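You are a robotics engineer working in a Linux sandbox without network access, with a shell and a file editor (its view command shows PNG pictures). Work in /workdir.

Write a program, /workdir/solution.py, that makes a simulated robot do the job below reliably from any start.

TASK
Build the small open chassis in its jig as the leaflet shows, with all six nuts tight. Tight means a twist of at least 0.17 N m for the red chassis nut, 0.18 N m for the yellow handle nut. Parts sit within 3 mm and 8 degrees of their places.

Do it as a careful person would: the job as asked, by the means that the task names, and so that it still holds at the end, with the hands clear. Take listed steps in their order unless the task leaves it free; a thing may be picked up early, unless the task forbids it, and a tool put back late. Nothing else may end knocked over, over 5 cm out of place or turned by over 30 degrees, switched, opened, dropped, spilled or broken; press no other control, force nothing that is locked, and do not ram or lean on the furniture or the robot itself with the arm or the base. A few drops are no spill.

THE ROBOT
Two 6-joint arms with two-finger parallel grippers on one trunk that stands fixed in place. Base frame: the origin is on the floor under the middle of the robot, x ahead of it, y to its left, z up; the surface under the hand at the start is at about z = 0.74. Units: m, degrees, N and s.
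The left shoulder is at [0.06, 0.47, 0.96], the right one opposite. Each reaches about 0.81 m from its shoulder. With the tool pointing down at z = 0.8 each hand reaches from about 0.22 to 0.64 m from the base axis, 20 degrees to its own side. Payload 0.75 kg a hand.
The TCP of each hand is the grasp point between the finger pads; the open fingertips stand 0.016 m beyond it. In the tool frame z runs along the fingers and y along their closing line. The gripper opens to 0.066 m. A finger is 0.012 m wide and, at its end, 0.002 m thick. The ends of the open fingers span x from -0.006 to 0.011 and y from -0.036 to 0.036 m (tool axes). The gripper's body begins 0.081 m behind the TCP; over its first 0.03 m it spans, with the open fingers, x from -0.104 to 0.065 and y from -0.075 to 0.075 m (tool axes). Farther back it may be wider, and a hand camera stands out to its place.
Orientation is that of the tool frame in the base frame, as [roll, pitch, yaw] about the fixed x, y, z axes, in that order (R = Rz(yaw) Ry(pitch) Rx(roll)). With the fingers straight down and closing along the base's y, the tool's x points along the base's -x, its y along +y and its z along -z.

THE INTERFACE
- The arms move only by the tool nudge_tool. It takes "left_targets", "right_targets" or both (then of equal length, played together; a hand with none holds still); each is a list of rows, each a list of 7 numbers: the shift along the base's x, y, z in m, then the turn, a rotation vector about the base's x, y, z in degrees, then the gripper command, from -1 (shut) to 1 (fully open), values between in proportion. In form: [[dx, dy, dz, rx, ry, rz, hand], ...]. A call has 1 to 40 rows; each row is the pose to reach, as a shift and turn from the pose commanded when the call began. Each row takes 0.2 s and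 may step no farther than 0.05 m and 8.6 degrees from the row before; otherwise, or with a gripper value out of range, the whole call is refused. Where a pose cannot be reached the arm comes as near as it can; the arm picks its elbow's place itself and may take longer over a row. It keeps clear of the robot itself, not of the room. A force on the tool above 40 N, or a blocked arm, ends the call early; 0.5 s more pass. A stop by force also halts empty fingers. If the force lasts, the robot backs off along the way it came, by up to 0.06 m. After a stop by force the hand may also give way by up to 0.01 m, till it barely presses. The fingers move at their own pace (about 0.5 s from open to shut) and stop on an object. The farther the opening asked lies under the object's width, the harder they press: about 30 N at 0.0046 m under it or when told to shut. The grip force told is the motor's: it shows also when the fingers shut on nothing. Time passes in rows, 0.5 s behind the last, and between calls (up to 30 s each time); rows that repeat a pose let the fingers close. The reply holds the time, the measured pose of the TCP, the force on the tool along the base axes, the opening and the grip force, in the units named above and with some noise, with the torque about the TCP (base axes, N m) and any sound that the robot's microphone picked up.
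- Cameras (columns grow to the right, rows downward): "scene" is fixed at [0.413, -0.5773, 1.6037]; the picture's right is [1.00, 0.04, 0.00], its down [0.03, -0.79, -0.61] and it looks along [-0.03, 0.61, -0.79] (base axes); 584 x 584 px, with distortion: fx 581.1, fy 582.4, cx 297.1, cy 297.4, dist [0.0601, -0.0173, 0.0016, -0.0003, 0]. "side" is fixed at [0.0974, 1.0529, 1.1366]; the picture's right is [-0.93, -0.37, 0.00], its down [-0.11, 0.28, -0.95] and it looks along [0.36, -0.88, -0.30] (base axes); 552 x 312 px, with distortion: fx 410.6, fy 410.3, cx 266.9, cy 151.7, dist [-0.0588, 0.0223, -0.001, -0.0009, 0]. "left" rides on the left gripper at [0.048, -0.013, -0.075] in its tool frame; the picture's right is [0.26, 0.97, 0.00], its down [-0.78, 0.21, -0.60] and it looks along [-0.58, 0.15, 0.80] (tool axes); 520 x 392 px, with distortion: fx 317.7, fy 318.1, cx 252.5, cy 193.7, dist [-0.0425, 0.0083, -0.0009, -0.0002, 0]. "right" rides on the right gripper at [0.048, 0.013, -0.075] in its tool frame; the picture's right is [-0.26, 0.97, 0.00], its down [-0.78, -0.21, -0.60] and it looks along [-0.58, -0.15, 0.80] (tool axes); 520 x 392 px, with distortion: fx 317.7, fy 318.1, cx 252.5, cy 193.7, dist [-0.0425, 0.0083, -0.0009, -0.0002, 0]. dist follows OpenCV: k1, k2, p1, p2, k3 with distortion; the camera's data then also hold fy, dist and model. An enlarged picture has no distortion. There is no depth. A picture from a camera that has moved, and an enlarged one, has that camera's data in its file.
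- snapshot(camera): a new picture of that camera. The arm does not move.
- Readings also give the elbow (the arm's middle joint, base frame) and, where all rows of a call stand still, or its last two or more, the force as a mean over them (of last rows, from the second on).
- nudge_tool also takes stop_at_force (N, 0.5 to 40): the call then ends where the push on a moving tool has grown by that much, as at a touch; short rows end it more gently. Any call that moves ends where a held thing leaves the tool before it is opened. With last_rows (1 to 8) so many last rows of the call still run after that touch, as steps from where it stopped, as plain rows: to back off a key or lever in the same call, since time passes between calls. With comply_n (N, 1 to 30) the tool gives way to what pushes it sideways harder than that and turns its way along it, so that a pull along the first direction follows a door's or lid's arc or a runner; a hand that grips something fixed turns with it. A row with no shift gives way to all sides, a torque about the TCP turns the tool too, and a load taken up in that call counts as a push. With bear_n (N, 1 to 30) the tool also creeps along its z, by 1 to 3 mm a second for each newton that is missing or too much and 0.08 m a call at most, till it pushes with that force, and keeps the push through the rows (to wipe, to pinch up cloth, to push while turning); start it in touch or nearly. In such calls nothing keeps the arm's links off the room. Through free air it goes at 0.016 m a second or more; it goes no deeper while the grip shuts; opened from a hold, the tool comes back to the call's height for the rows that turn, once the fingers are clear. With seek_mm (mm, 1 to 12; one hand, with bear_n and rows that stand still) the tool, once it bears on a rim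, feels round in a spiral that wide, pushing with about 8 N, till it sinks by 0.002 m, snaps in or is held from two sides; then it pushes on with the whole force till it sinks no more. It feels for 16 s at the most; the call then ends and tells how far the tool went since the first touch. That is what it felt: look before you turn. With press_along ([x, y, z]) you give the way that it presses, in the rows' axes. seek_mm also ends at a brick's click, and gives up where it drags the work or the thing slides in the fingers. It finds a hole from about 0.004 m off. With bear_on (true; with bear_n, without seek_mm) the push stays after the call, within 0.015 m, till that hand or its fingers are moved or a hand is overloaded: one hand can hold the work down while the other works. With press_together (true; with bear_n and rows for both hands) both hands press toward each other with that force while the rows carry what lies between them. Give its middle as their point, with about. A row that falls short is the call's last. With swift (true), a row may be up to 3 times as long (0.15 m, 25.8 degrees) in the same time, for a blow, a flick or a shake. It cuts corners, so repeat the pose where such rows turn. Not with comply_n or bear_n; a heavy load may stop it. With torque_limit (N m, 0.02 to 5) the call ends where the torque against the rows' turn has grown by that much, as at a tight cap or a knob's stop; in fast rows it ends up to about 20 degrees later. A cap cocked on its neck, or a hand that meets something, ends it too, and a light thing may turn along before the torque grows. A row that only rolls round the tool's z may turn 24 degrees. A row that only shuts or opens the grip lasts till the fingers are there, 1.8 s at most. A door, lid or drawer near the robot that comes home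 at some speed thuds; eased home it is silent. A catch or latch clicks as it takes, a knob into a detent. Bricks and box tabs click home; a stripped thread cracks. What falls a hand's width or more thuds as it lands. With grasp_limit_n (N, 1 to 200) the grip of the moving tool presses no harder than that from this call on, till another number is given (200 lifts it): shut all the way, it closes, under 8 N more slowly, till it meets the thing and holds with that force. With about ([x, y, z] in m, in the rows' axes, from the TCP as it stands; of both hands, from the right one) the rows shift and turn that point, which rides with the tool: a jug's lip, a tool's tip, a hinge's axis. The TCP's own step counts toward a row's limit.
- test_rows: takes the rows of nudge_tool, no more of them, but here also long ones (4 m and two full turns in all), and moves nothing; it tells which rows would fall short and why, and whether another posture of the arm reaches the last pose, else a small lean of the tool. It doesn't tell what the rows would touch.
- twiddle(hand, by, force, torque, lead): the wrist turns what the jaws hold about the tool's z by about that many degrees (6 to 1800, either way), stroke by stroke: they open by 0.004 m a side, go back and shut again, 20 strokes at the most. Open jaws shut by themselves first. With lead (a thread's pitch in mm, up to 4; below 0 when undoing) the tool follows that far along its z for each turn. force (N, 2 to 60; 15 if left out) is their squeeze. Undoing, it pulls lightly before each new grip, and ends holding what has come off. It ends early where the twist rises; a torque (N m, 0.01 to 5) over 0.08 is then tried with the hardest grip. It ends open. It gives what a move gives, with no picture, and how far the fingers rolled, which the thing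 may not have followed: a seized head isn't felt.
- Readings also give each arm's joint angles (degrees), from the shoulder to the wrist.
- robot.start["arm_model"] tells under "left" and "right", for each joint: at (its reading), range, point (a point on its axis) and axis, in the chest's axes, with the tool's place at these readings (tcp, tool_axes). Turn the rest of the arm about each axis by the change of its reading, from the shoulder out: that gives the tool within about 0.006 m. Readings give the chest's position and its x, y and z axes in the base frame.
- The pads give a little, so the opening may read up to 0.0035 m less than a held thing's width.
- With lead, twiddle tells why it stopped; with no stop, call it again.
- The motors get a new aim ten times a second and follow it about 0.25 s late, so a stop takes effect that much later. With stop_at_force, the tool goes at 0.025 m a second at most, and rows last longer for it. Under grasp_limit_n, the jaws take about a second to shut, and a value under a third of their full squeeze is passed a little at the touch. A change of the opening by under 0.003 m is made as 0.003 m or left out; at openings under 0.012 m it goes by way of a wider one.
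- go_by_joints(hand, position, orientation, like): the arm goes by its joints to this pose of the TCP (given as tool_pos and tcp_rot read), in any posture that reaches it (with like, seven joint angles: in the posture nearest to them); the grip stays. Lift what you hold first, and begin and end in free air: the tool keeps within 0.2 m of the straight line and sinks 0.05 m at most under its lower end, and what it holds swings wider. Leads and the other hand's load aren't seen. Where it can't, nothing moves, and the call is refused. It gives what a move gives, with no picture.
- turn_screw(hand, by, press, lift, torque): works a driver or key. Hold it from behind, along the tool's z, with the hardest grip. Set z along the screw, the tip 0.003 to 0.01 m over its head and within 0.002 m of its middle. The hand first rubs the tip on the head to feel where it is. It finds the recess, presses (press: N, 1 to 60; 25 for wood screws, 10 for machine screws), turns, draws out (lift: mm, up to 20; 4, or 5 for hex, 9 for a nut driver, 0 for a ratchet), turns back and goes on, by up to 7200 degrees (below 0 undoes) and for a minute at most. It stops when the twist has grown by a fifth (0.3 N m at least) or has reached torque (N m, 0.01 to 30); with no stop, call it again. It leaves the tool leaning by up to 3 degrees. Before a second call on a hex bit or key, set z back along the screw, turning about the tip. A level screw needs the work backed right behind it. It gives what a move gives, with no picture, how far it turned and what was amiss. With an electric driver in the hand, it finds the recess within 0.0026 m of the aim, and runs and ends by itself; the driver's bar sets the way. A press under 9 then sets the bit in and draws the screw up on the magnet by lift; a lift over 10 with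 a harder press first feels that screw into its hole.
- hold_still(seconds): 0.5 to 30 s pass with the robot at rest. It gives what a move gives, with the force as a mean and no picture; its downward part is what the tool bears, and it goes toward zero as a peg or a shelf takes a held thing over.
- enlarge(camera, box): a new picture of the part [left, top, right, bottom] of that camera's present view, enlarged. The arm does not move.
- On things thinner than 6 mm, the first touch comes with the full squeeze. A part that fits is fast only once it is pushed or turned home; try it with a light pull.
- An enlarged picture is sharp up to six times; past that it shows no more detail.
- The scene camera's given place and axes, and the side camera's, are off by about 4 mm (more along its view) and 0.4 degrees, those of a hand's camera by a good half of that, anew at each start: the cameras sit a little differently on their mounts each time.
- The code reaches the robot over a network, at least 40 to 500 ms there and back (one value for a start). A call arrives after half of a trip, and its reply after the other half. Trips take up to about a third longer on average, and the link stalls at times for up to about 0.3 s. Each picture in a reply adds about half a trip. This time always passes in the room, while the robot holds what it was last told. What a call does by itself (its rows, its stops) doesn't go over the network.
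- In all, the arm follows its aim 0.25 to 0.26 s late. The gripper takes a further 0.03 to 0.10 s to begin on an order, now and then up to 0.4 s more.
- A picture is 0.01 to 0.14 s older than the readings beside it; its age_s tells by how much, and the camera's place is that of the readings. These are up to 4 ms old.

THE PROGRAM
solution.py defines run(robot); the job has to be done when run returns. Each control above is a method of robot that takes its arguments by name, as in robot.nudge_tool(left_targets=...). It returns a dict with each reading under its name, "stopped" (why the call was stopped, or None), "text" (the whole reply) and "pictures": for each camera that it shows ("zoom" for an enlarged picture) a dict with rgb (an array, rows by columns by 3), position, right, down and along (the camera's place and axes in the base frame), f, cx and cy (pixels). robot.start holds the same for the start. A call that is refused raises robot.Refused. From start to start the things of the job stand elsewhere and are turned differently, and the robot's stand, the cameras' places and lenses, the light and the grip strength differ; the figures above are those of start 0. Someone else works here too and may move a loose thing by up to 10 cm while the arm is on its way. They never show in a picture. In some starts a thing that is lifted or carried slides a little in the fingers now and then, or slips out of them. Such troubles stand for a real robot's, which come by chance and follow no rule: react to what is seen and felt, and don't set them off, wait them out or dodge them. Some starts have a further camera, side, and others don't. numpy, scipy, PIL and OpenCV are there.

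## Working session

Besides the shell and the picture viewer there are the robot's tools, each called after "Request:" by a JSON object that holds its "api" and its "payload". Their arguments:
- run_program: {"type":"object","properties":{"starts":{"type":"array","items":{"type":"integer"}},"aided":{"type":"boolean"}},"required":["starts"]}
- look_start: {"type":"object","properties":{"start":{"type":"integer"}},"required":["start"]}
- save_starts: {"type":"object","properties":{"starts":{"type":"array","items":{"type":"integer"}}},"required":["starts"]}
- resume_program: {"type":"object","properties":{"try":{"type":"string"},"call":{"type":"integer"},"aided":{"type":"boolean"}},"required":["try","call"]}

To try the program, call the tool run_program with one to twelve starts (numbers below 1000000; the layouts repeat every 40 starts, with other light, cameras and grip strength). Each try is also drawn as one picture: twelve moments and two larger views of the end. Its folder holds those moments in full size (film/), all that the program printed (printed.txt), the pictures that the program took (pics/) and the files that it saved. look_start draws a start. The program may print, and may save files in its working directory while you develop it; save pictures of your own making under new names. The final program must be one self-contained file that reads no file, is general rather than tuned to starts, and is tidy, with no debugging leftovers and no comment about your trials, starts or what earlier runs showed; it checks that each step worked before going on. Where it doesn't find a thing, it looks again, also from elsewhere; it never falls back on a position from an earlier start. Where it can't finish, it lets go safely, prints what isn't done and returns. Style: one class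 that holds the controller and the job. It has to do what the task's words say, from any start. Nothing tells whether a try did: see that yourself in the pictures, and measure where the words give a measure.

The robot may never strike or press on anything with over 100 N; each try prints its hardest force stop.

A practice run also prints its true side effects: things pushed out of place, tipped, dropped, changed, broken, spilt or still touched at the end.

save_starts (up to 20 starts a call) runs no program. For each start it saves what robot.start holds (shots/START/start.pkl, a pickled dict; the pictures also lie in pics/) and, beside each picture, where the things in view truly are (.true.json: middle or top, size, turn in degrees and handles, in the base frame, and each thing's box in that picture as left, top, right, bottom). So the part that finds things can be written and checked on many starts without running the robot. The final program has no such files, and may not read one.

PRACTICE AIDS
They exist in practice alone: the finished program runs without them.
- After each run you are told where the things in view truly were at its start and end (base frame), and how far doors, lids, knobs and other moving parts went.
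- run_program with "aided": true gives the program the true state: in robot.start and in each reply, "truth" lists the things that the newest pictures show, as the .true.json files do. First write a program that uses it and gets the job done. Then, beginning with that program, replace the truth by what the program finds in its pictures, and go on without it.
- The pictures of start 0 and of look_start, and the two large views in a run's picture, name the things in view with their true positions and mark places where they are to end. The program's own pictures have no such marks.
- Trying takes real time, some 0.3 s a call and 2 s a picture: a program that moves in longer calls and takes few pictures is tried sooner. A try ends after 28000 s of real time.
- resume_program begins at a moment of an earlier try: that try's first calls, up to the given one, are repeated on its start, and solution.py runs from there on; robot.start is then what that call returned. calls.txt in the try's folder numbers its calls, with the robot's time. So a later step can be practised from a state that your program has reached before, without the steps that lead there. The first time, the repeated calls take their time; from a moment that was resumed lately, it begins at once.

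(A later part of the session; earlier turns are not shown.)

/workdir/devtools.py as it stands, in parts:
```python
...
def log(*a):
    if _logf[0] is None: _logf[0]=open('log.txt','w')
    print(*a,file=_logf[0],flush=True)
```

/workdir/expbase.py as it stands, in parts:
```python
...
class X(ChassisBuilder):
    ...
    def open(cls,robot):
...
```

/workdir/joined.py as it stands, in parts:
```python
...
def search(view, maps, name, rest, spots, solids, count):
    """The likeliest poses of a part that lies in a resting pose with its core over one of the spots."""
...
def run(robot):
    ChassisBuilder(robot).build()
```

```bash
cd /workdir && cat > sk.py <<'E'
import sys,re,ast
d=sys.argv[1]; a,b=int(sys.argv[2]),int(sys.argv[3]); run=[]
def flush():
    global run
    if run: print('   strokes',run[0][0],' '.join(f"{r[1]['gap']:.1f}/{r[1]['lag']:.1f}/{float(r[1]['torque'].strip('[]').split()[2]):.1f}" for r in run)); run=[]
for l in open(f'runs/{d}/log.txt'):
    w=l.split()
    if not w or not w[0].isdigit() or not a<=int(w[0])<=b: continue
    if w[2]=='stroke':
        if run and run[0][0]!=w[3]: flush()
        run.append((w[3],ast.literal_eval(l[l.index('{'):]))); continue
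    if re.search(r'DUMP|travel|  fit\d|allow a turn|settle',l) or (len(w)>3 and w[2].startswith(('carrier[','handle[','red[','yellow[','long[','upright[','cross[','foot['))): continue
    flush(); print(' '.join(w)[:int(sys.argv[4]) if len(sys.argv)>4 else 110])
flush()
E
python3 sk.py 024_start0 470 850
```

```text
   strokes 12 21.7/0.4/2.2 21.7/0.1/1.9 21.7/0.3/2.0 21.7/0.4/1.7 21.7/0.3/2.5 21.7/0.4/2.1 21.7/0.5/1.9 21.7/0.3/2.5 21.7/0.3/2.0 21.7/0.4/1.8 21.7/0.4/2.1
493 818s measured red [-0.1 0.2 4.8 0.2 -0.4 -1.1] F [14.2 -11.9 -5.3] gap 31.5
   strokes 12 21.7/0.2/0.8 21.7/0.5/1.4 21.7/0.2/2.2 21.7/0.3/1.5 21.7/0.2/1.5 21.7/0.2/1.8 21.7/0.4/2.3 21.7/0.4/1.8 21.7/0.3/1.2 21.7/0.3/1.7 21.7/0.2/2.0 21.7/0.2/1.6
520 918s measured red [0.1 0.1 3.2 0.0 -0.4 -0.9] F [16.3 -11.2 -5.3] gap 31.5
   strokes 12 21.7/0.1/2.1 21.7/0.2/1.9 21.7/0.3/1.8 21.7/0.3/1.4 21.7/0.4/0.4 21.7/0.3/2.2 21.7/0.3/2.2 21.7/0.5/2.1 21.7/0.3/2.0 21.7/0.4/2.3 21.7/0.7/1.7 21.7/0.4/2.3
547 1017s measured red [0.1 0.0 1.7 0.1 -0.4 -0.6] F [11.1 -8.2 -5.0] gap 31.5
   strokes 12 21.7/0.2/1.7 21.7/0.5/1.2 21.7/0.3/1.9 21.7/0.2/2.1 21.7/0.2/1.5 21.7/0.4/1.1 21.7/0.3/2.1 21.7/0.4/1.9
566 1084s measured red [0.1 -0.0 0.7 0.0 -0.4 -0.7] F [14.1 -11.6 -5.1] gap 31.5
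   strokes 12 21.7/0.1/1.8 21.7/0.1/1.8
573 1102s measured red [0.1 0.0 0.5 0.0 -0.4 -0.5] F [14.9 -11.7 -5.3] gap 31.5
   strokes 24 21.3/0.3/1.9 21.7/1.1/3.4 21.7/0.2/1.0 21.7/0.1/0.9 21.7/0.2/0.6 22.8/0.8/2.4 21.7/0.2/1.1 22.4/1.1/3.2 22.4/1.2/3.8 22.0/1.9/3.9 22.4/2.1/3.9
599 1193s measured red [0.1 0.1 0.2 0.2 -0.2 -0.6] F [2.0 -1.2 -6.0] gap 32.7
599 1193s TIGHT red [60.6 -89.6 62.8 0.2 -0.2 -0.6]
600 1196s PLAN red right cost 0.7 w 24.0 tip [0.0 0.0 7.7] lean 20 from [-92.9 -257.7 0.0 0.0 -0.0 -50.7] to [
612 1231s picked gap 22.8 sq 29.8 tips in part [0.0 0.7 8.9]
617 1238s measured red [-1.3 -2.0 22.3 -0.6 -0.4 0.0] F [-3.2 -7.1 2.6] gap 22.8
623 1243s measured red [0.4 1.3 17.6 0.4 -0.5 0.2] F [8.3 13.9 0.5] gap 22.8
627 1247s measured red [-0.5 0.1 7.5 2.3 -2.0 0.2] F [-11.0 -17.3 0.1] gap 22.8
632 1252s measured red [-0.3 -0.0 6.2 0.1 0.1 0.3] F [2.1 1.8 -6.6] gap 29.6
632 1252s DELIVERED red [-60.1 -90.1 68.7 0.0 -0.0 -44.7] True
633 1255s STROKES left lean 0 -240 330
640 1282s measured red [-0.5 0.4 6.3 0.4 0.1 0.9] F [-3.1 3.8 2.3] gap 32.7
644 1286s measured red [-0.4 0.3 6.3 0.3 -0.1 1.6] F [-5.2 6.3 0.9] gap 32.7
   strokes 12 21.7/0.7/0.7 21.7/0.6/0.2
651 1312s measured red [-0.1 0.2 4.5 0.3 -0.1 2.9] F [13.4 -13.9 -2.8] gap 31.9
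   strokes 12 21.7/0.3/0.2 21.7/0.6/0.0
658 1338s measured red [-0.1 0.2 2.8 0.3 0.0 4.0] F [13.7 -15.5 -3.6] gap 31.9
   strokes 12 21.7/0.3/0.1 21.7/0.7/0.9
665 1364s measured red [-0.0 0.2 1.0 0.3 -0.2 4.4] F [7.7 -7.6 -5.2] gap 31.5
   strokes 24 22.8/0.7/1.0 22.8/0.8/0.9 21.7/0.6/0.7 21.7/0.5/-0.1 21.7/2.0/2.7 22.0/0.5/0.2 21.3/0.8/0.9 21.3/0.5/0.3 17.5/0.5/0.0 21.3/0.8/0.5 21.3/0.9/0.8
691 1454s measured red [-0.0 0.2 0.3 0.4 -0.0 4.5] F [12.1 -13.3 -2.5] gap 32.3
691 1454s SETBACK RuntimeError('the red nut has not come tight') < next_step:2066 next_step:1929 tighten:2053 
701 1504s SURVEY [415.9 54.6 802.5] missing {} 101s
702 1530s STROKES left lean 0 -240 330
707 1542s measured red [-0.1 0.3 0.3 0.5 -0.0 4.7] F [-0.2 0.7 3.8] gap 31.2
711 1546s measured red [-0.0 0.2 0.3 0.3 -0.1 6.0] F [0.4 -1.9 3.7] gap 31.2
   strokes 24 22.4/0.5/0.7 22.0/-0.0/-0.7 19.4/0.5/0.5 18.6/0.6/0.5 20.5/0.8/0.3 17.1/0.2/0.2 22.4/-0.1/0.1 20.5/0.6/-0.1 18.6/0.9/1.2 22.4/0.3/0.2 20.5/0.8/0.8
737 1636s measured red [-0.1 0.4 0.2 0.7 0.3 7.2] F [6.0 -6.1 -5.8] gap 32.7
737 1636s SETBACK RuntimeError('the red nut has not come tight') < next_step:2066 next_step:1929 tighten:2053 
744 1649s SURVEY [415.9 54.6 802.5] missing {} 2s
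745 1653s STROKES left lean 0 -240 330
750 1664s measured red [-0.2 0.4 0.2 0.9 0.6 -7.2] F [1.0 -0.8 3.4] gap 31.2
754 1668s measured red [-0.1 0.2 0.3 0.5 0.1 -6.5] F [0.9 -1.8 4.8] gap 31.2
   strokes 24 18.6/0.4/0.5
757 1683s STOPPED stopped in row 15 (left hand): the held thing left the tool; the commanded pose is now the m
757 1683s TEXT ['stopped in row 15 (left hand): the held thing left the tool; the commanded pose is now the me
757 1683s SETBACK RuntimeError('stopped in row 15 (left hand): the held thing left the tool; the commanded pos
766 1696s SURVEY [415.9 54.6 802.5] missing {} 2s
767 1701s STROKES left lean 0 -240 330
772 1712s measured red [-0.1 0.3 0.3 0.5 0.1 -5.8] F [0.5 -1.6 3.3] gap 31.2
776 1715s measured red [-0.1 0.3 0.3 0.4 0.0 -4.9] F [0.2 -0.8 3.6] gap 31.2
   strokes 24 21.7/0.1/0.4 20.5/0.4/-0.1 21.7/0.3/0.4 17.9/0.0/0.1 21.7/0.1/0.5 18.6/0.3/0.1 18.6/0.3/0.5 17.9/0.2/0.5 17.5/0.0/-0.3 17.9/0.1/0.7 20.1/0.3/-0.1
802 1807s measured red [-0.1 0.4 0.2 0.8 0.4 -3.3] F [9.0 -10.9 -4.5] gap 32.3
802 1807s SETBACK RuntimeError('the red nut has not come tight') < next_step:2066 next_step:1929 tighten:2053 
809 1820s SURVEY [415.9 54.6 802.5] missing {} 2s
810 1824s STROKES left lean 0 -240 330
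815 1835s measured red [-0.0 0.3 0.3 0.7 0.2 -2.3] F [0.6 0.2 4.6] gap 31.2
819 1838s measured red [0.0 0.3 0.3 0.5 -0.0 -2.0] F [-0.3 0.4 3.4] gap 31.2
   strokes 24 21.7/0.3/0.7 17.5/-0.2/0.4 15.6/0.0/0.5 17.5/0.3/0.8 17.1/0.5/0.6 16.0/0.1/-0.5 17.5/0.5/0.6 16.3/0.4/0.5 17.1/-0.1/0.5 17.5/-0.1/0.8 17.1/-0.1/0.6
845 1932s measured red [-0.0 0.4 0.2 0.7 0.3 -0.7] F [6.4 -8.6 -3.8] gap 32.3
845 1932s SETBACK RuntimeError('the red nut has not come tight') < next_step:2066 next_step:1929 tighten:2053 
```

```bash
cd /workdir && awk '$1>=633 && $1<=737' runs/024_start0/log.txt | grep "stroke\|travel" | sed "s/  */ /g; s/'//g" | cut -c1-150
```

```text
 635 1268s travel right [-60.0 -35.0 125.0 0.0 80.0 0.0] [-0.2 0.1 -0.3 0.1 -0.0 -0.6] 0.2s
 637 1282s travel left [-48.7 43.0 62.4 -1.2 72.9 -165.0] [-0.0 -0.2 0.4 0.1 -0.4 -0.3] 0.3s
 646 1300s stroke 12 {gap: 21.7, lag: 0.65, lags: [-0.1 0.1 0.3 0.3 -0.7 -0.3], torque: [0.9 2.0 0.7], force: [14.5 -15.7 -3.5]}
 648 1312s stroke 12 {gap: 21.7, lag: 0.63, lags: [-0.1 -0.0 0.3 0.3 -0.6 -0.3], torque: [0.4 -1.4 0.2], force: [10.8 -12.1 -0.9]}
 653 1326s stroke 12 {gap: 21.7, lag: 0.35, lags: [-0.2 -0.2 0.3 0.2 -0.3 -0.0], torque: [1.3 -0.3 0.2], force: [10.4 -11.8 -0.5]}
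 655 1338s stroke 12 {gap: 21.7, lag: 0.56, lags: [-0.2 -0.1 0.2 0.2 -0.3 -0.2], torque: [0.3 -0.7 0.0], force: [9.2 -11.0 -0.3]}
 660 1352s stroke 12 {gap: 21.7, lag: 0.3, lags: [-0.1 -0.0 0.1 0.3 -0.2 0.0], torque: [-0.4 -1.7 0.1], force: [9.3 -9.5 0.2]}
 662 1364s stroke 12 {gap: 21.7, lag: 0.67, lags: [-0.2 -0.1 0.3 0.2 -0.3 -0.3], torque: [1.6 2.7 0.9], force: [13.3 -13.9 0.3]}
 667 1373s stroke 24 {gap: 22.8, lag: 0.68, lags: [0.0 -0.1 0.1 0.1 -0.1 -0.4], torque: [0.9 1.1 1.0], force: [-6.0 7.1 3.1]}
 669 1381s stroke 24 {gap: 22.8, lag: 0.78, lags: [0.0 0.1 -0.1 0.1 -0.1 -0.5], torque: [-2.4 -1.6 0.9], force: [-8.8 10.5 1.4]}
 671 1389s stroke 24 {gap: 21.7, lag: 0.59, lags: [0.0 0.2 -0.4 0.1 0.1 -0.3], torque: [-1.7 -0.7 0.7], force: [-1.4 1.7 3.9]}
 673 1397s stroke 24 {gap: 21.7, lag: 0.49, lags: [0.0 0.2 -0.1 0.1 -0.2 -0.2], torque: [3.9 1.3 -0.1], force: [3.5 -4.1 4.9]}
 675 1405s stroke 24 {gap: 21.7, lag: 1.98, lags: [0.1 0.2 -0.2 -0.1 0.1 -1.7], torque: [-2.8 -2.2 2.7], force: [-9.6 10.9 1.7]}
 677 1413s stroke 24 {gap: 22.0, lag: 0.49, lags: [0.2 0.0 0.1 0.1 -0.2 -0.2], torque: [-2.5 -1.4 0.2], force: [-7.1 9.7 0.9]}
 679 1420s stroke 24 {gap: 21.3, lag: 0.77, lags: [0.8 0.1 0.1 0.3 0.2 -0.4], torque: [-0.7 -1.0 0.9], force: [-8.7 12.3 2.8]}
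 681 1428s stroke 24 {gap: 21.3, lag: 0.46, lags: [0.8 0.1 0.0 0.3 0.3 -0.1], torque: [3.3 1.5 0.3], force: [0.5 3.4 4.2]}
 683 1437s stroke 24 {gap: 17.5, lag: 0.48, lags: [1.1 -0.1 0.6 0.4 0.1 -0.2], torque: [-0.6 -2.9 0.0], force: [-6.7 13.0 4.1]}
 685 1444s stroke 24 {gap: 21.3, lag: 0.8, lags: [0.7 -0.0 0.2 0.3 0.2 -0.5], torque: [-2.2 -2.5 0.5], force: [-10.5 15.0 3.6]}
 687 1452s stroke 24 {gap: 21.3, lag: 0.89, lags: [0.8 -0.1 0.4 0.3 -0.2 -0.6], torque: [1.0 1.2 0.8], force: [-8.3 11.8 3.8]}
 695 1467s travel left [-52.4 38.7 39.2 -5.6 109.5 -21.5] [0.0 -0.4 0.3 -0.2 -0.2 0.2] 0.2s
 699 1504s travel left [-5.1 10.1 85.6 -2.5 102.8 -0.5] [-0.2 -0.0 0.0 0.0 -0.4 0.1] 0.1s
 704 1542s travel left [-48.6 43.5 62.7 -1.2 72.2 -164.9] [-0.0 0.1 0.1 0.3 -0.2 0.1] 0.3s
 713 1555s stroke 24 {gap: 22.4, lag: 0.49, lags: [0.2 0.1 -0.2 0.0 0.2 -0.1], torque: [-2.9 -2.0 0.7], force: [-10.3 11.4 0.9]}
 715 1563s stroke 24 {gap: 22.0, lag: -0.03, lags: [0.4 -0.0 0.4 0.1 -0.3 0.4], torque: [2.5 0.5 -0.7], force: [-3.2 4.9 2.0]}
 717 1571s stroke 24 {gap: 19.4, lag: 0.46, lags: [0.9 -0.0 0.3 0.4 0.3 -0.1], torque: [-0.4 -2.1 0.5], force: [-5.5 9.4 3.7]}
 719 1579s stroke 24 {gap: 18.6, lag: 0.59, lags: [1.0 -0.2 0.6 0.4 0.1 -0.2], torque: [-0.7 -2.6 0.5], force: [-8.7 11.8 2.8]}
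 721 1587s stroke 24 {gap: 20.5, lag: 0.77, lags: [0.9 0.0 0.4 0.3 0.1 -0.4], torque: [3.1 0.4 0.3], force: [-7.7 11.0 0.5]}
 723 1595s stroke 24 {gap: 17.1, lag: 0.17, lags: [1.1 0.1 0.0 0.4 0.8 0.2], torque: [-1.2 -2.9 0.2], force: [-12.7 18.7 3.3]}
 725 1602s stroke 24 {gap: 22.4, lag: -0.13, lags: [0.4 0.3 -0.2 0.2 0.3 0.5], torque: [-3.1 -1.7 0.1], force: [-10.5 12.6 -0.4]}
 727 1610s stroke 24 {gap: 20.5, lag: 0.55, lags: [0.8 0.1 0.3 0.3 0.2 -0.2], torque: [-0.8 -3.2 -0.1], force: [-11.5 15.4 1.9]}
 729 1618s stroke 24 {gap: 18.6, lag: 0.92, lags: [1.0 -0.2 0.6 0.5 0.2 -0.6], torque: [-0.5 0.9 1.2], force: [-6.6 11.4 3.1]}
 731 1626s stroke 24 {gap: 22.4, lag: 0.27, lags: [0.2 0.0 0.2 0.1 -0.2 0.1], torque: [-0.3 -2.1 0.2], force: [-8.4 11.6 -0.6]}
 733 1634s stroke 24 {gap: 20.5, lag: 0.78, lags: [0.9 0.2 0.0 0.3 0.4 -0.4], torque: [2.1 3.4 0.8], force: [-0.7 4.4 2.8]}
```

```bash
cd /workdir && python3 sk.py 024_start7 500 790 130; awk '$1>=720 && $1<=790' runs/024_start7/log.txt | grep "travel" | cut -c1-130
```

```text
524 987s measured red [0.7 -0.3 17.4 1.1 2.0 -0.4] F [19.1 -16.3 -1.3] gap 22.4
528 992s measured red [1.1 -1.2 13.4 0.9 1.7 -0.4] F [4.0 -4.4 2.2] gap 22.4
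532 997s measured red [0.6 -2.8 23.6 0.3 1.6 -0.5] F [3.1 -2.9 -6.8] gap 22.4
537 1002s measured red [0.9 -0.1 18.2 -1.9 -1.5 0.9] F [6.9 -4.5 -2.8] gap 22.4
541 1007s measured red [1.1 -0.5 15.1 -1.9 -1.4 0.8] F [1.4 0.0 2.7] gap 22.4
545 1011s measured red [2.6 -1.3 24.4 -2.1 -1.7 -0.6] F [3.6 -1.2 -7.6] gap 22.4
552 1024s measured red [0.8 0.2 18.5 -1.1 -1.1 -0.5] F [-16.6 13.7 0.9] gap 22.4
564 1040s measured red [-0.2 -0.5 11.9 -1.2 -0.4 -0.4] F [-7.7 6.6 3.1] gap 22.4
568 1045s measured red [0.1 0.1 9.9 -0.5 -0.2 -0.3] F [3.9 -3.7 2.6] gap 22.4
572 1049s measured red [2.0 -1.6 6.2 1.6 0.4 0.3] F [6.1 -4.1 4.6] gap 22.4
577 1055s measured red [0.6 -0.5 6.3 0.3 -0.1 -0.9] F [1.8 -2.3 -6.2] gap 30.4
577 1055s DELIVERED red [59.8 90.2 68.8 -0.0 0.0 -30.9] True
578 1060s STROKES left lean 45 -54 51
582 1065s measured red [0.4 -0.1 6.3 0.1 -0.4 -1.2] F [-0.5 1.2 3.1] gap 30.4
586 1070s measured red [0.4 -0.1 6.2 0.1 -0.6 -1.8] F [-6.6 4.9 4.6] gap 30.4
   strokes 12 21.8/0.3/1.8 21.8/0.3/1.5 21.8/-0.5/2.0 21.8/-0.2/2.0 21.8/0.2/1.4 21.8/-0.3/2.3 21.8/-0.3/2.4 21.8/-0.3/2.3 21.8/0.1/1.7 21.8/0.1/2.4 21.8/-0.3/1.9 21.8/-0.1/2.1 21.8/0.3/2.5 21.8/-0.1/1.6
617 1194s measured red [-0.0 -0.1 4.5 0.1 -0.4 -2.2] F [13.1 -7.1 -8.5] gap 31.7
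   strokes 12 21.8/-0.2/2.2 21.8/0.1/2.4 21.8/-0.2/1.8 21.8/-0.6/2.2 21.8/0.4/2.2 21.8/-0.3/1.9 21.8/0.0/1.9 21.8/0.1/2.1 21.8/-0.6/2.5 21.8/0.1/1.6 21.8/0.0/2.2 21.8/0.3/2.0 21.8/0.1/2.1 21.8/0.2/1.9
648 1318s measured red [0.3 -0.4 2.7 0.1 -0.2 -2.4] F [9.4 -6.6 -7.8] gap 31.7
   strokes 12 21.8/0.4/1.9 21.8/0.5/2.2 21.8/0.7/2.2 21.8/0.2/1.9 21.8/-0.1/1.9 21.8/0.4/1.6 21.8/0.2/2.2 21.8/0.1/2.2 21.8/0.3/2.1 21.8/0.3/2.1 21.8/0.0/1.9 21.8/0.4/1.7 21.8/-0.4/2.3 21.8/0.6/2.2
679 1438s measured red [0.4 -0.5 0.9 0.2 -0.2 -2.5] F [12.4 -8.7 -8.3] gap 31.7
   strokes 12 21.8/0.6/1.8 21.8/-0.1/2.3 21.8/-0.1/1.7 21.8/-0.2/2.2
690 1475s measured red [0.4 -0.5 0.4 0.1 -0.4 -2.6] F [12.8 -8.3 -8.4] gap 31.9
   strokes 24 21.3/0.2/2.0 21.3/1.0/3.4 21.1/0.1/2.6 22.4/0.4/2.0 22.4/0.3/2.1 22.7/0.5/1.9 22.7/0.4/2.7 22.7/0.5/2.6 22.7/0.9/2.3 22.7/0.5/2.8 22.7/0.5/0.4 22.7/0.5/2.9 22.7/0.0/2.4
720 1584s measured red [0.3 -0.4 0.4 0.3 -0.1 -2.6] F [2.9 -2.6 -7.5] gap 32.8
720 1584s SETBACK RuntimeError('the red nut has not come tight') < next_step:2066 next_step:1929 tighten:2053 tighten:1878
732 1622s SURVEY [536.7 38.4 802.5] missing {} 11s
733 1629s STROKES left lean 35 -51 51
740 1651s measured red [0.3 0.2 0.4 -0.0 -0.0 -2.6] F [-2.7 -2.6 10.8] gap 32.3
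744 1656s measured red [0.7 -0.3 0.2 0.5 -0.1 -2.7] F [-17.8 12.4 29.7] gap 32.8
746 1667s STOPPED stopped in row 9 (left hand): the arm was blocked (hand on something outside); the commanded pose is now the mea
746 1667s TEXT ['stops so far: 1', 'stopped in row 9 (left hand): the arm was blocked (hand on something outside); the commanded p
746 1667s SETBACK RuntimeError('stopped in row 9 (left hand): the arm was blocked (hand on something outside); the commanded pose 
754 1678s SURVEY [536.7 38.4 802.5] missing {} 1s
755 1683s STROKES left lean 35 -51 51
760 1690s measured red [-0.2 0.1 0.6 0.1 -0.1 -2.8] F [-4.3 0.5 13.5] gap 33.4
764 1695s measured red [0.5 -0.3 0.4 0.6 -0.1 -2.9] F [-16.3 11.6 32.0] gap 33.7
765 1701s STOPPED stopped in row 10 (left hand): the force on the tool passed its limit at 96 N (the readings are from after the s
765 1701s SETBACK RuntimeError('stopped in row 10 (left hand): the force on the tool passed its limit at 96 N (the readings are fr
774 1715s SURVEY [536.7 38.4 802.5] missing {} 1s
775 1720s STROKES left lean 35 -51 51
780 1727s measured red [0.5 -0.3 0.5 0.3 -0.0 -3.1] F [4.2 -6.2 18.0] gap 31.9
784 1732s measured red [0.6 -0.6 0.3 0.8 0.0 -3.0] F [-17.1 12.4 33.7] gap 32.1
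785 1737s STOPPED stopped in row 1 (left hand): the force on the tool passed its limit at 40 N (the readings are from after the st
785 1737s SETBACK RuntimeError('stopped in row 1 (left hand): the force on the tool passed its limit at 40 N (the readings are fro
 724  1596s   travel left [-33.6 9.3 99.9 -9.9 54.4 34.7] [-0.2 -0.2 0.0 0.2 -0.3 -0.3] 0.1s
 728  1612s   travel left [60.0 -35.0 125.0 0.0 80.0 0.0] [-0.1 -0.6 0.4 0.0 -0.6 -0.2] 0.2s
 730  1622s   travel right [62.9 34.6 46.6 3.5 108.4 26.7] [0.1 0.1 -0.4 0.1 0.4 0.1] 0.2s
 734  1638s   travel right [-0.0 -35.0 125.0 0.0 80.0 0.0] [0.1 -0.3 -0.0 -0.1 0.2 -0.1] 0.2s
 737  1651s   travel left [-40.2 43.7 69.9 -10.6 32.4 20.3] [-1.3 -1.0 -0.4 -0.9 -0.8 -1.5] 0.3s
 751  1678s   travel left [-37.8 20.3 76.3 -3.0 74.9 26.0] [0.1 0.2 -0.4 -0.3 -0.1 0.3] 0.1s
 757  1690s   travel left [-40.2 43.8 69.9 -10.7 32.4 20.3] [-1.0 -1.2 -0.2 -0.5 -0.6 -1.9] 0.1s
 771  1715s   travel left [-33.3 9.4 99.9 -10.4 54.2 35.1] [0.2 -0.1 0.5 -0.2 -0.3 0.2] 0.1s
 777  1727s   travel left [-40.2 43.8 69.9 -10.7 32.4 20.3] [-1.1 -1.1 -0.5 -0.2 -0.7 -1.5] 0.1s
```

```bash
cd /workdir && ls && wc -l src/* && cat build.py ed.py expbase.py e10.py
```

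```text
__pycache__
a1.py
build.py
cal1.py
cal2.py
cal3.py
cal_008_start0.pkl
cal_008_start2.pkl
dbg.py
dev.py
devtools.py
dimfit.py
dimparts.py
dims.py
dimshapes.py
dimviews.pkl
e10.py
e11.py
ed.py
exp1.py
exp2.py
exp3.py
exp4.py
exp5.py
exp6.py
exp7.py
exp8.py
exp9.py
expbase.py
fing.py
jigs.pkl
joined.py
kin0.py
lag1.py
lag2.py
lag3.py
lag4.py
lag5.py
lag6.py
lg.sh
o1.py
p1.py
p2.py
p3.py
p4.py
pics
q1.py
rect.py
runs
s1.py
s2.py
s3.py
s4.py
s5.py
shots
sk.py
solution.py
src
src_old1
st.py
start0
util.py
v1.py
v2.py
v3.py
    86 src/a_geom.py
   133 src/b_shapes.py
   178 src/c_parts.py
   255 src/d_vision.py
    94 src/d_vision2.py
   186 src/e_arm.py
   208 src/f1_motion.py
   129 src/f2_seeing.py
   143 src/f2b_survey.py
   157 src/f3_planning.py
   238 src/f4_handling.py
    72 src/f5_nuts.py
    98 src/f6_job.py
  1977 total
#!/usr/bin/env python3
"""build.py [extra files]: joins src/*.py and the extras into solution.py"""
import glob,sys
parts=[open(f).read() for f in sorted(glob.glob('/workdir/src/*.py'))]
out=sys.argv[1:] and sys.argv[1].startswith('-o') and sys.argv.pop(1)[2:] or 'solution.py'
parts+=['\n\n'+open(f).read() for f in sys.argv[1:]]
open('/workdir/'+out,'w').write(''.join(parts))
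def sub(f,a,b,cnt=1):
    s=open('/workdir/src/'+f).read(); assert a in s,(f,a); open('/workdir/src/'+f,'w').write(s.replace(a,b,cnt))
def cut(f,a,b,new):
    s=open('/workdir/src/'+f).read(); i=s.index(a); j=s.index(b,i) if b else len(s); open('/workdir/src/'+f,'w').write(s[:i]+new+s[j:])
import traceback, copy
def f1(v): return '['+' '.join('%.1f'%x for x in np.ravel(v))+']'
class Stop(Exception): pass
class X(ChassisBuilder):
    ncall=0; told=[]; nfit=0; save=True; now=0; nset=0; truth=[]; until=None; MAXSET=8
    def say(s,*a): log(f'{s.ncall:4d} {s.now:5.0f}s',*a)
    def read(s,r):
        super().read(r); s.now=r['time_s']
        if s.ncall and r['stopped']: s.say('STOPPED',r['stopped'][:300])
        new=[l[:200] for l in r.get('text','').split('\n') if not l.startswith(('left_','right_','time_s','chest','moved','held still')) and (l[:14] not in s.told or 'ound' in l or 'heard' in l)]
        if new and s.ncall: s.say('TEXT',new); s.told=s.told+[l[:14] for l in new]
    def call(s,name,**a):
        s.ncall+=1; return super().call(name,**a)
    def look(s,*a,**k):
        s.ncall+=1; return super().look(*a,**k)
    def rel(s,p,ref=None):
        ref=s.jig.pose if ref is None else ref
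        return f1(difference(p,ref)*U6)
    def fit(s,views,movers,start=3*MM):
        b=[m.pose for m,_ in movers]; e=[v.eye.pose for v in views]; t=time.process_time()
        sets=super().fit(views,movers,start); s.nfit+=1
        if movers:
            m=movers[0][0]
            s.say(f'    fit{s.nfit} {m.kind} m={m.match:.2f} n={m.seen:.0f} d',s.rel(m.pose,b[0]),'sd',f1(np.sqrt(np.diag(m.covariance))*U6),'eyes',[round(float(v.eye.match),2) for v in views],s.rel(views[0].eye.pose,e[0]),f'{time.process_time()-t:.1f}s')
        if s.save: tile([overlay(v,sets) for v in views],3,f'fit{s.nfit:03d}.jpg')
        return sets
    def measure(s,a,part,goal,thorough=False):
        r=super().measure(a,part,goal,thorough)
        d=difference(part.pose,goal); d[5]=wrap(yaw_of(part.pose)-yaw_of(goal),2*np.pi/KINDS[part.kind].turns)
        d[3:5]=(goal[:3,:3]@np.cross(EZ,goal[:3,:3].T@part.pose[:3,2]))[:2]
        s.say('   measured',part.kind,f1(d*U6),'F',f1(a.force),'gap %.1f'%(a.gap*1e3)); return r
    def settle(s,a,f,g,*x,**k):
        n=s.ncall; r=super().settle(a,f,g,*x,**k); s.say('    settle',s.ncall-n,'%.2f'%(r*1e3),s.rel(a.tool@f,g)); return r
    def travel(s,a,goal,gap=None):
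        t=time.process_time(); super().travel(a,goal,gap); s.say('  travel',a.hand,f1(goal/DEG),f1((a.q-goal)/DEG),f'{time.process_time()-t:.1f}s')
    def plan(s,name):
        t=time.process_time(); c=super().plan(name)
        s.say('PLAN',name,c.arm.hand,'cost %.1f'%c.cost,'w',c.width*1e3,'tip',f1(apply(c.grasp,FINGERTIP)*1e3),'lean %.0f'%(np.arccos(-c.grasp[2,2])/DEG),'from',s.rel(c.source.where),'to',s.rel(c.target.where),'relay' if c.target.place is None else '',f'{time.process_time()-t:.1f}s'); return c
    def pick(s,c):
        super().pick(c); s.say(' picked gap %.1f'%(c.arm.gap*1e3),'sq',c.arm.squeeze,'tips in part',f1(apply(inverse(c.arm.grasp),FINGERTIP)*1e3))
    def deliver(s,a):
        p=a.held; super().deliver(a); s.say('DELIVERED',p.kind,s.rel(p.pose),p.place is not None)
    def best_strokes(s,n):
        b=super().best_strokes(n); s.say('STROKES',b.arm.hand,'lean %.0f'%(b.lean/DEG),round(b.start/DEG),round(b.span/DEG)); return b
    def stroke(s,st,c,yaws,grip):
        f=super().stroke(st,c,yaws,grip); s.say('     stroke',grip,{k:round(float(v)*(1e3 if k in('gap',) else 1/DEG if k=='lag' else 1),2) if np.ndim(v)==0 else f1(v) for k,v in vars(f).items()}); return f
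    def tighten(s,n):
        super().tighten(n); s.say('TIGHT',n.kind,s.rel(n.pose))
    def survey(s,focus=None):
        t=time.process_time(); super().survey(focus)
        s.say('SURVEY',None if focus is None else f1(focus*1e3),'missing',{n:s.missing(n) for n in KINDS if s.missing(n)},f'{time.process_time()-t:.0f}s')
        s.say('   ',' '.join(f"{p.kind}{'*' if p.place is not None else ''}{f1(np.r_[difference(p.pose,s.jig.pose)[:3]*1e3,tilt_of(p.pose)/DEG])}" for p in s.parts))
    def report(s,e):
        tb=traceback.extract_tb(e.__traceback__)
        s.say('SETBACK',repr(e)[:300],'<',' '.join(f'{f.name}:{f.lineno}' for f in tb[1:] if f.name not in('call','read'))); s.nset+=1
        print(f'{s.ncall} {s.now:.0f}s',str(e)[:150])
        if s.nset>s.MAXSET: raise Stop()
    def next_step(s):
        s.dump()
        if s.until and not s.open_places(s.until) and all(p.tight for p in s.placed() if KINDS[p.kind].nut): raise Stop()
        return super().next_step()
    def take_stock(s):
        s.dump(); super().take_stock()
    def dump(s):
        try: s.call('hold_still',seconds=0.5)
        except RuntimeError as e: s.say('dump',e)
        d={k:v for k,v in s.__dict__.items() if k not in('robot','nset','until','MAXSET')}
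        for a in s.arms.values():
            if a.carry:
                for st in (a.carry.source,a.carry.target): st.scene=st.tools=st.reach=st.known=st.grasps=None
        for l in s.lenses.values(): l.rgb=l.rgb[...,:0]
        with open(f'state_{s.ncall}_{s.now:.1f}_{s.arms["left"].q[0]/DEG:.0f}.pkl','wb') as f:
            p=pickle.Pickler(f); ids={id(v):('shape',k) for k,v in SHAPES.items()}
            ids.update({id(pl):('place',n,k) for n,kind in KINDS.items() for k,pl in enumerate(kind.places)})
            p.persistent_id=lambda o: ids.get(id(o)); p.dump(d)
        s.say('DUMP')
    @classmethod
    def load(cls,robot,path):
        s=cls.__new__(cls); u=pickle.Unpickler(open(path,'rb'))
        u.persistent_load=lambda k: SHAPES[k[1]] if k[0]=='shape' else KINDS[k[1]].places[k[2]]
        s.__dict__.update(u.load()); s.robot=robot; return s
    @classmethod
    def open(cls,robot):
        t=robot.start['time_s']
        if t<1: return cls(robot)
        c=sorted(glob.glob('/workdir/runs/*/state_*_*_*.pkl'),key=lambda f:abs(float(f.split('_')[-2])-t))
        best=None
        for f in c[:6]:
            s=cls.load(robot,f); q=[a.q for a in s.arms.values()]; ChassisBuilder.read(s,robot.start)
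            e=max(np.abs(a.q-b).max() for a,b in zip(s.arms.values(),q))/DEG+abs(float(f.split('_')[-2])-t)
            if best is None or e<best[0]: best=(e,s,f)
        log('RESUMED',best[2],best[0]); return best[1]
def go(robot,cls=None,**k):
    s=(cls or X).open(robot); s.__dict__.update(k)
    try: s.build()
    except Stop: print('stopped early')
    except Exception: log(traceback.format_exc()); print(traceback.format_exc()[-600:])
    s.say('END cpu %.0f'%time.process_time()); print('end',s.ncall,s.now,len(s.placed()),sum(p.tight for p in s.placed()))
def run(robot): go(robot,MAXSET=6)
```

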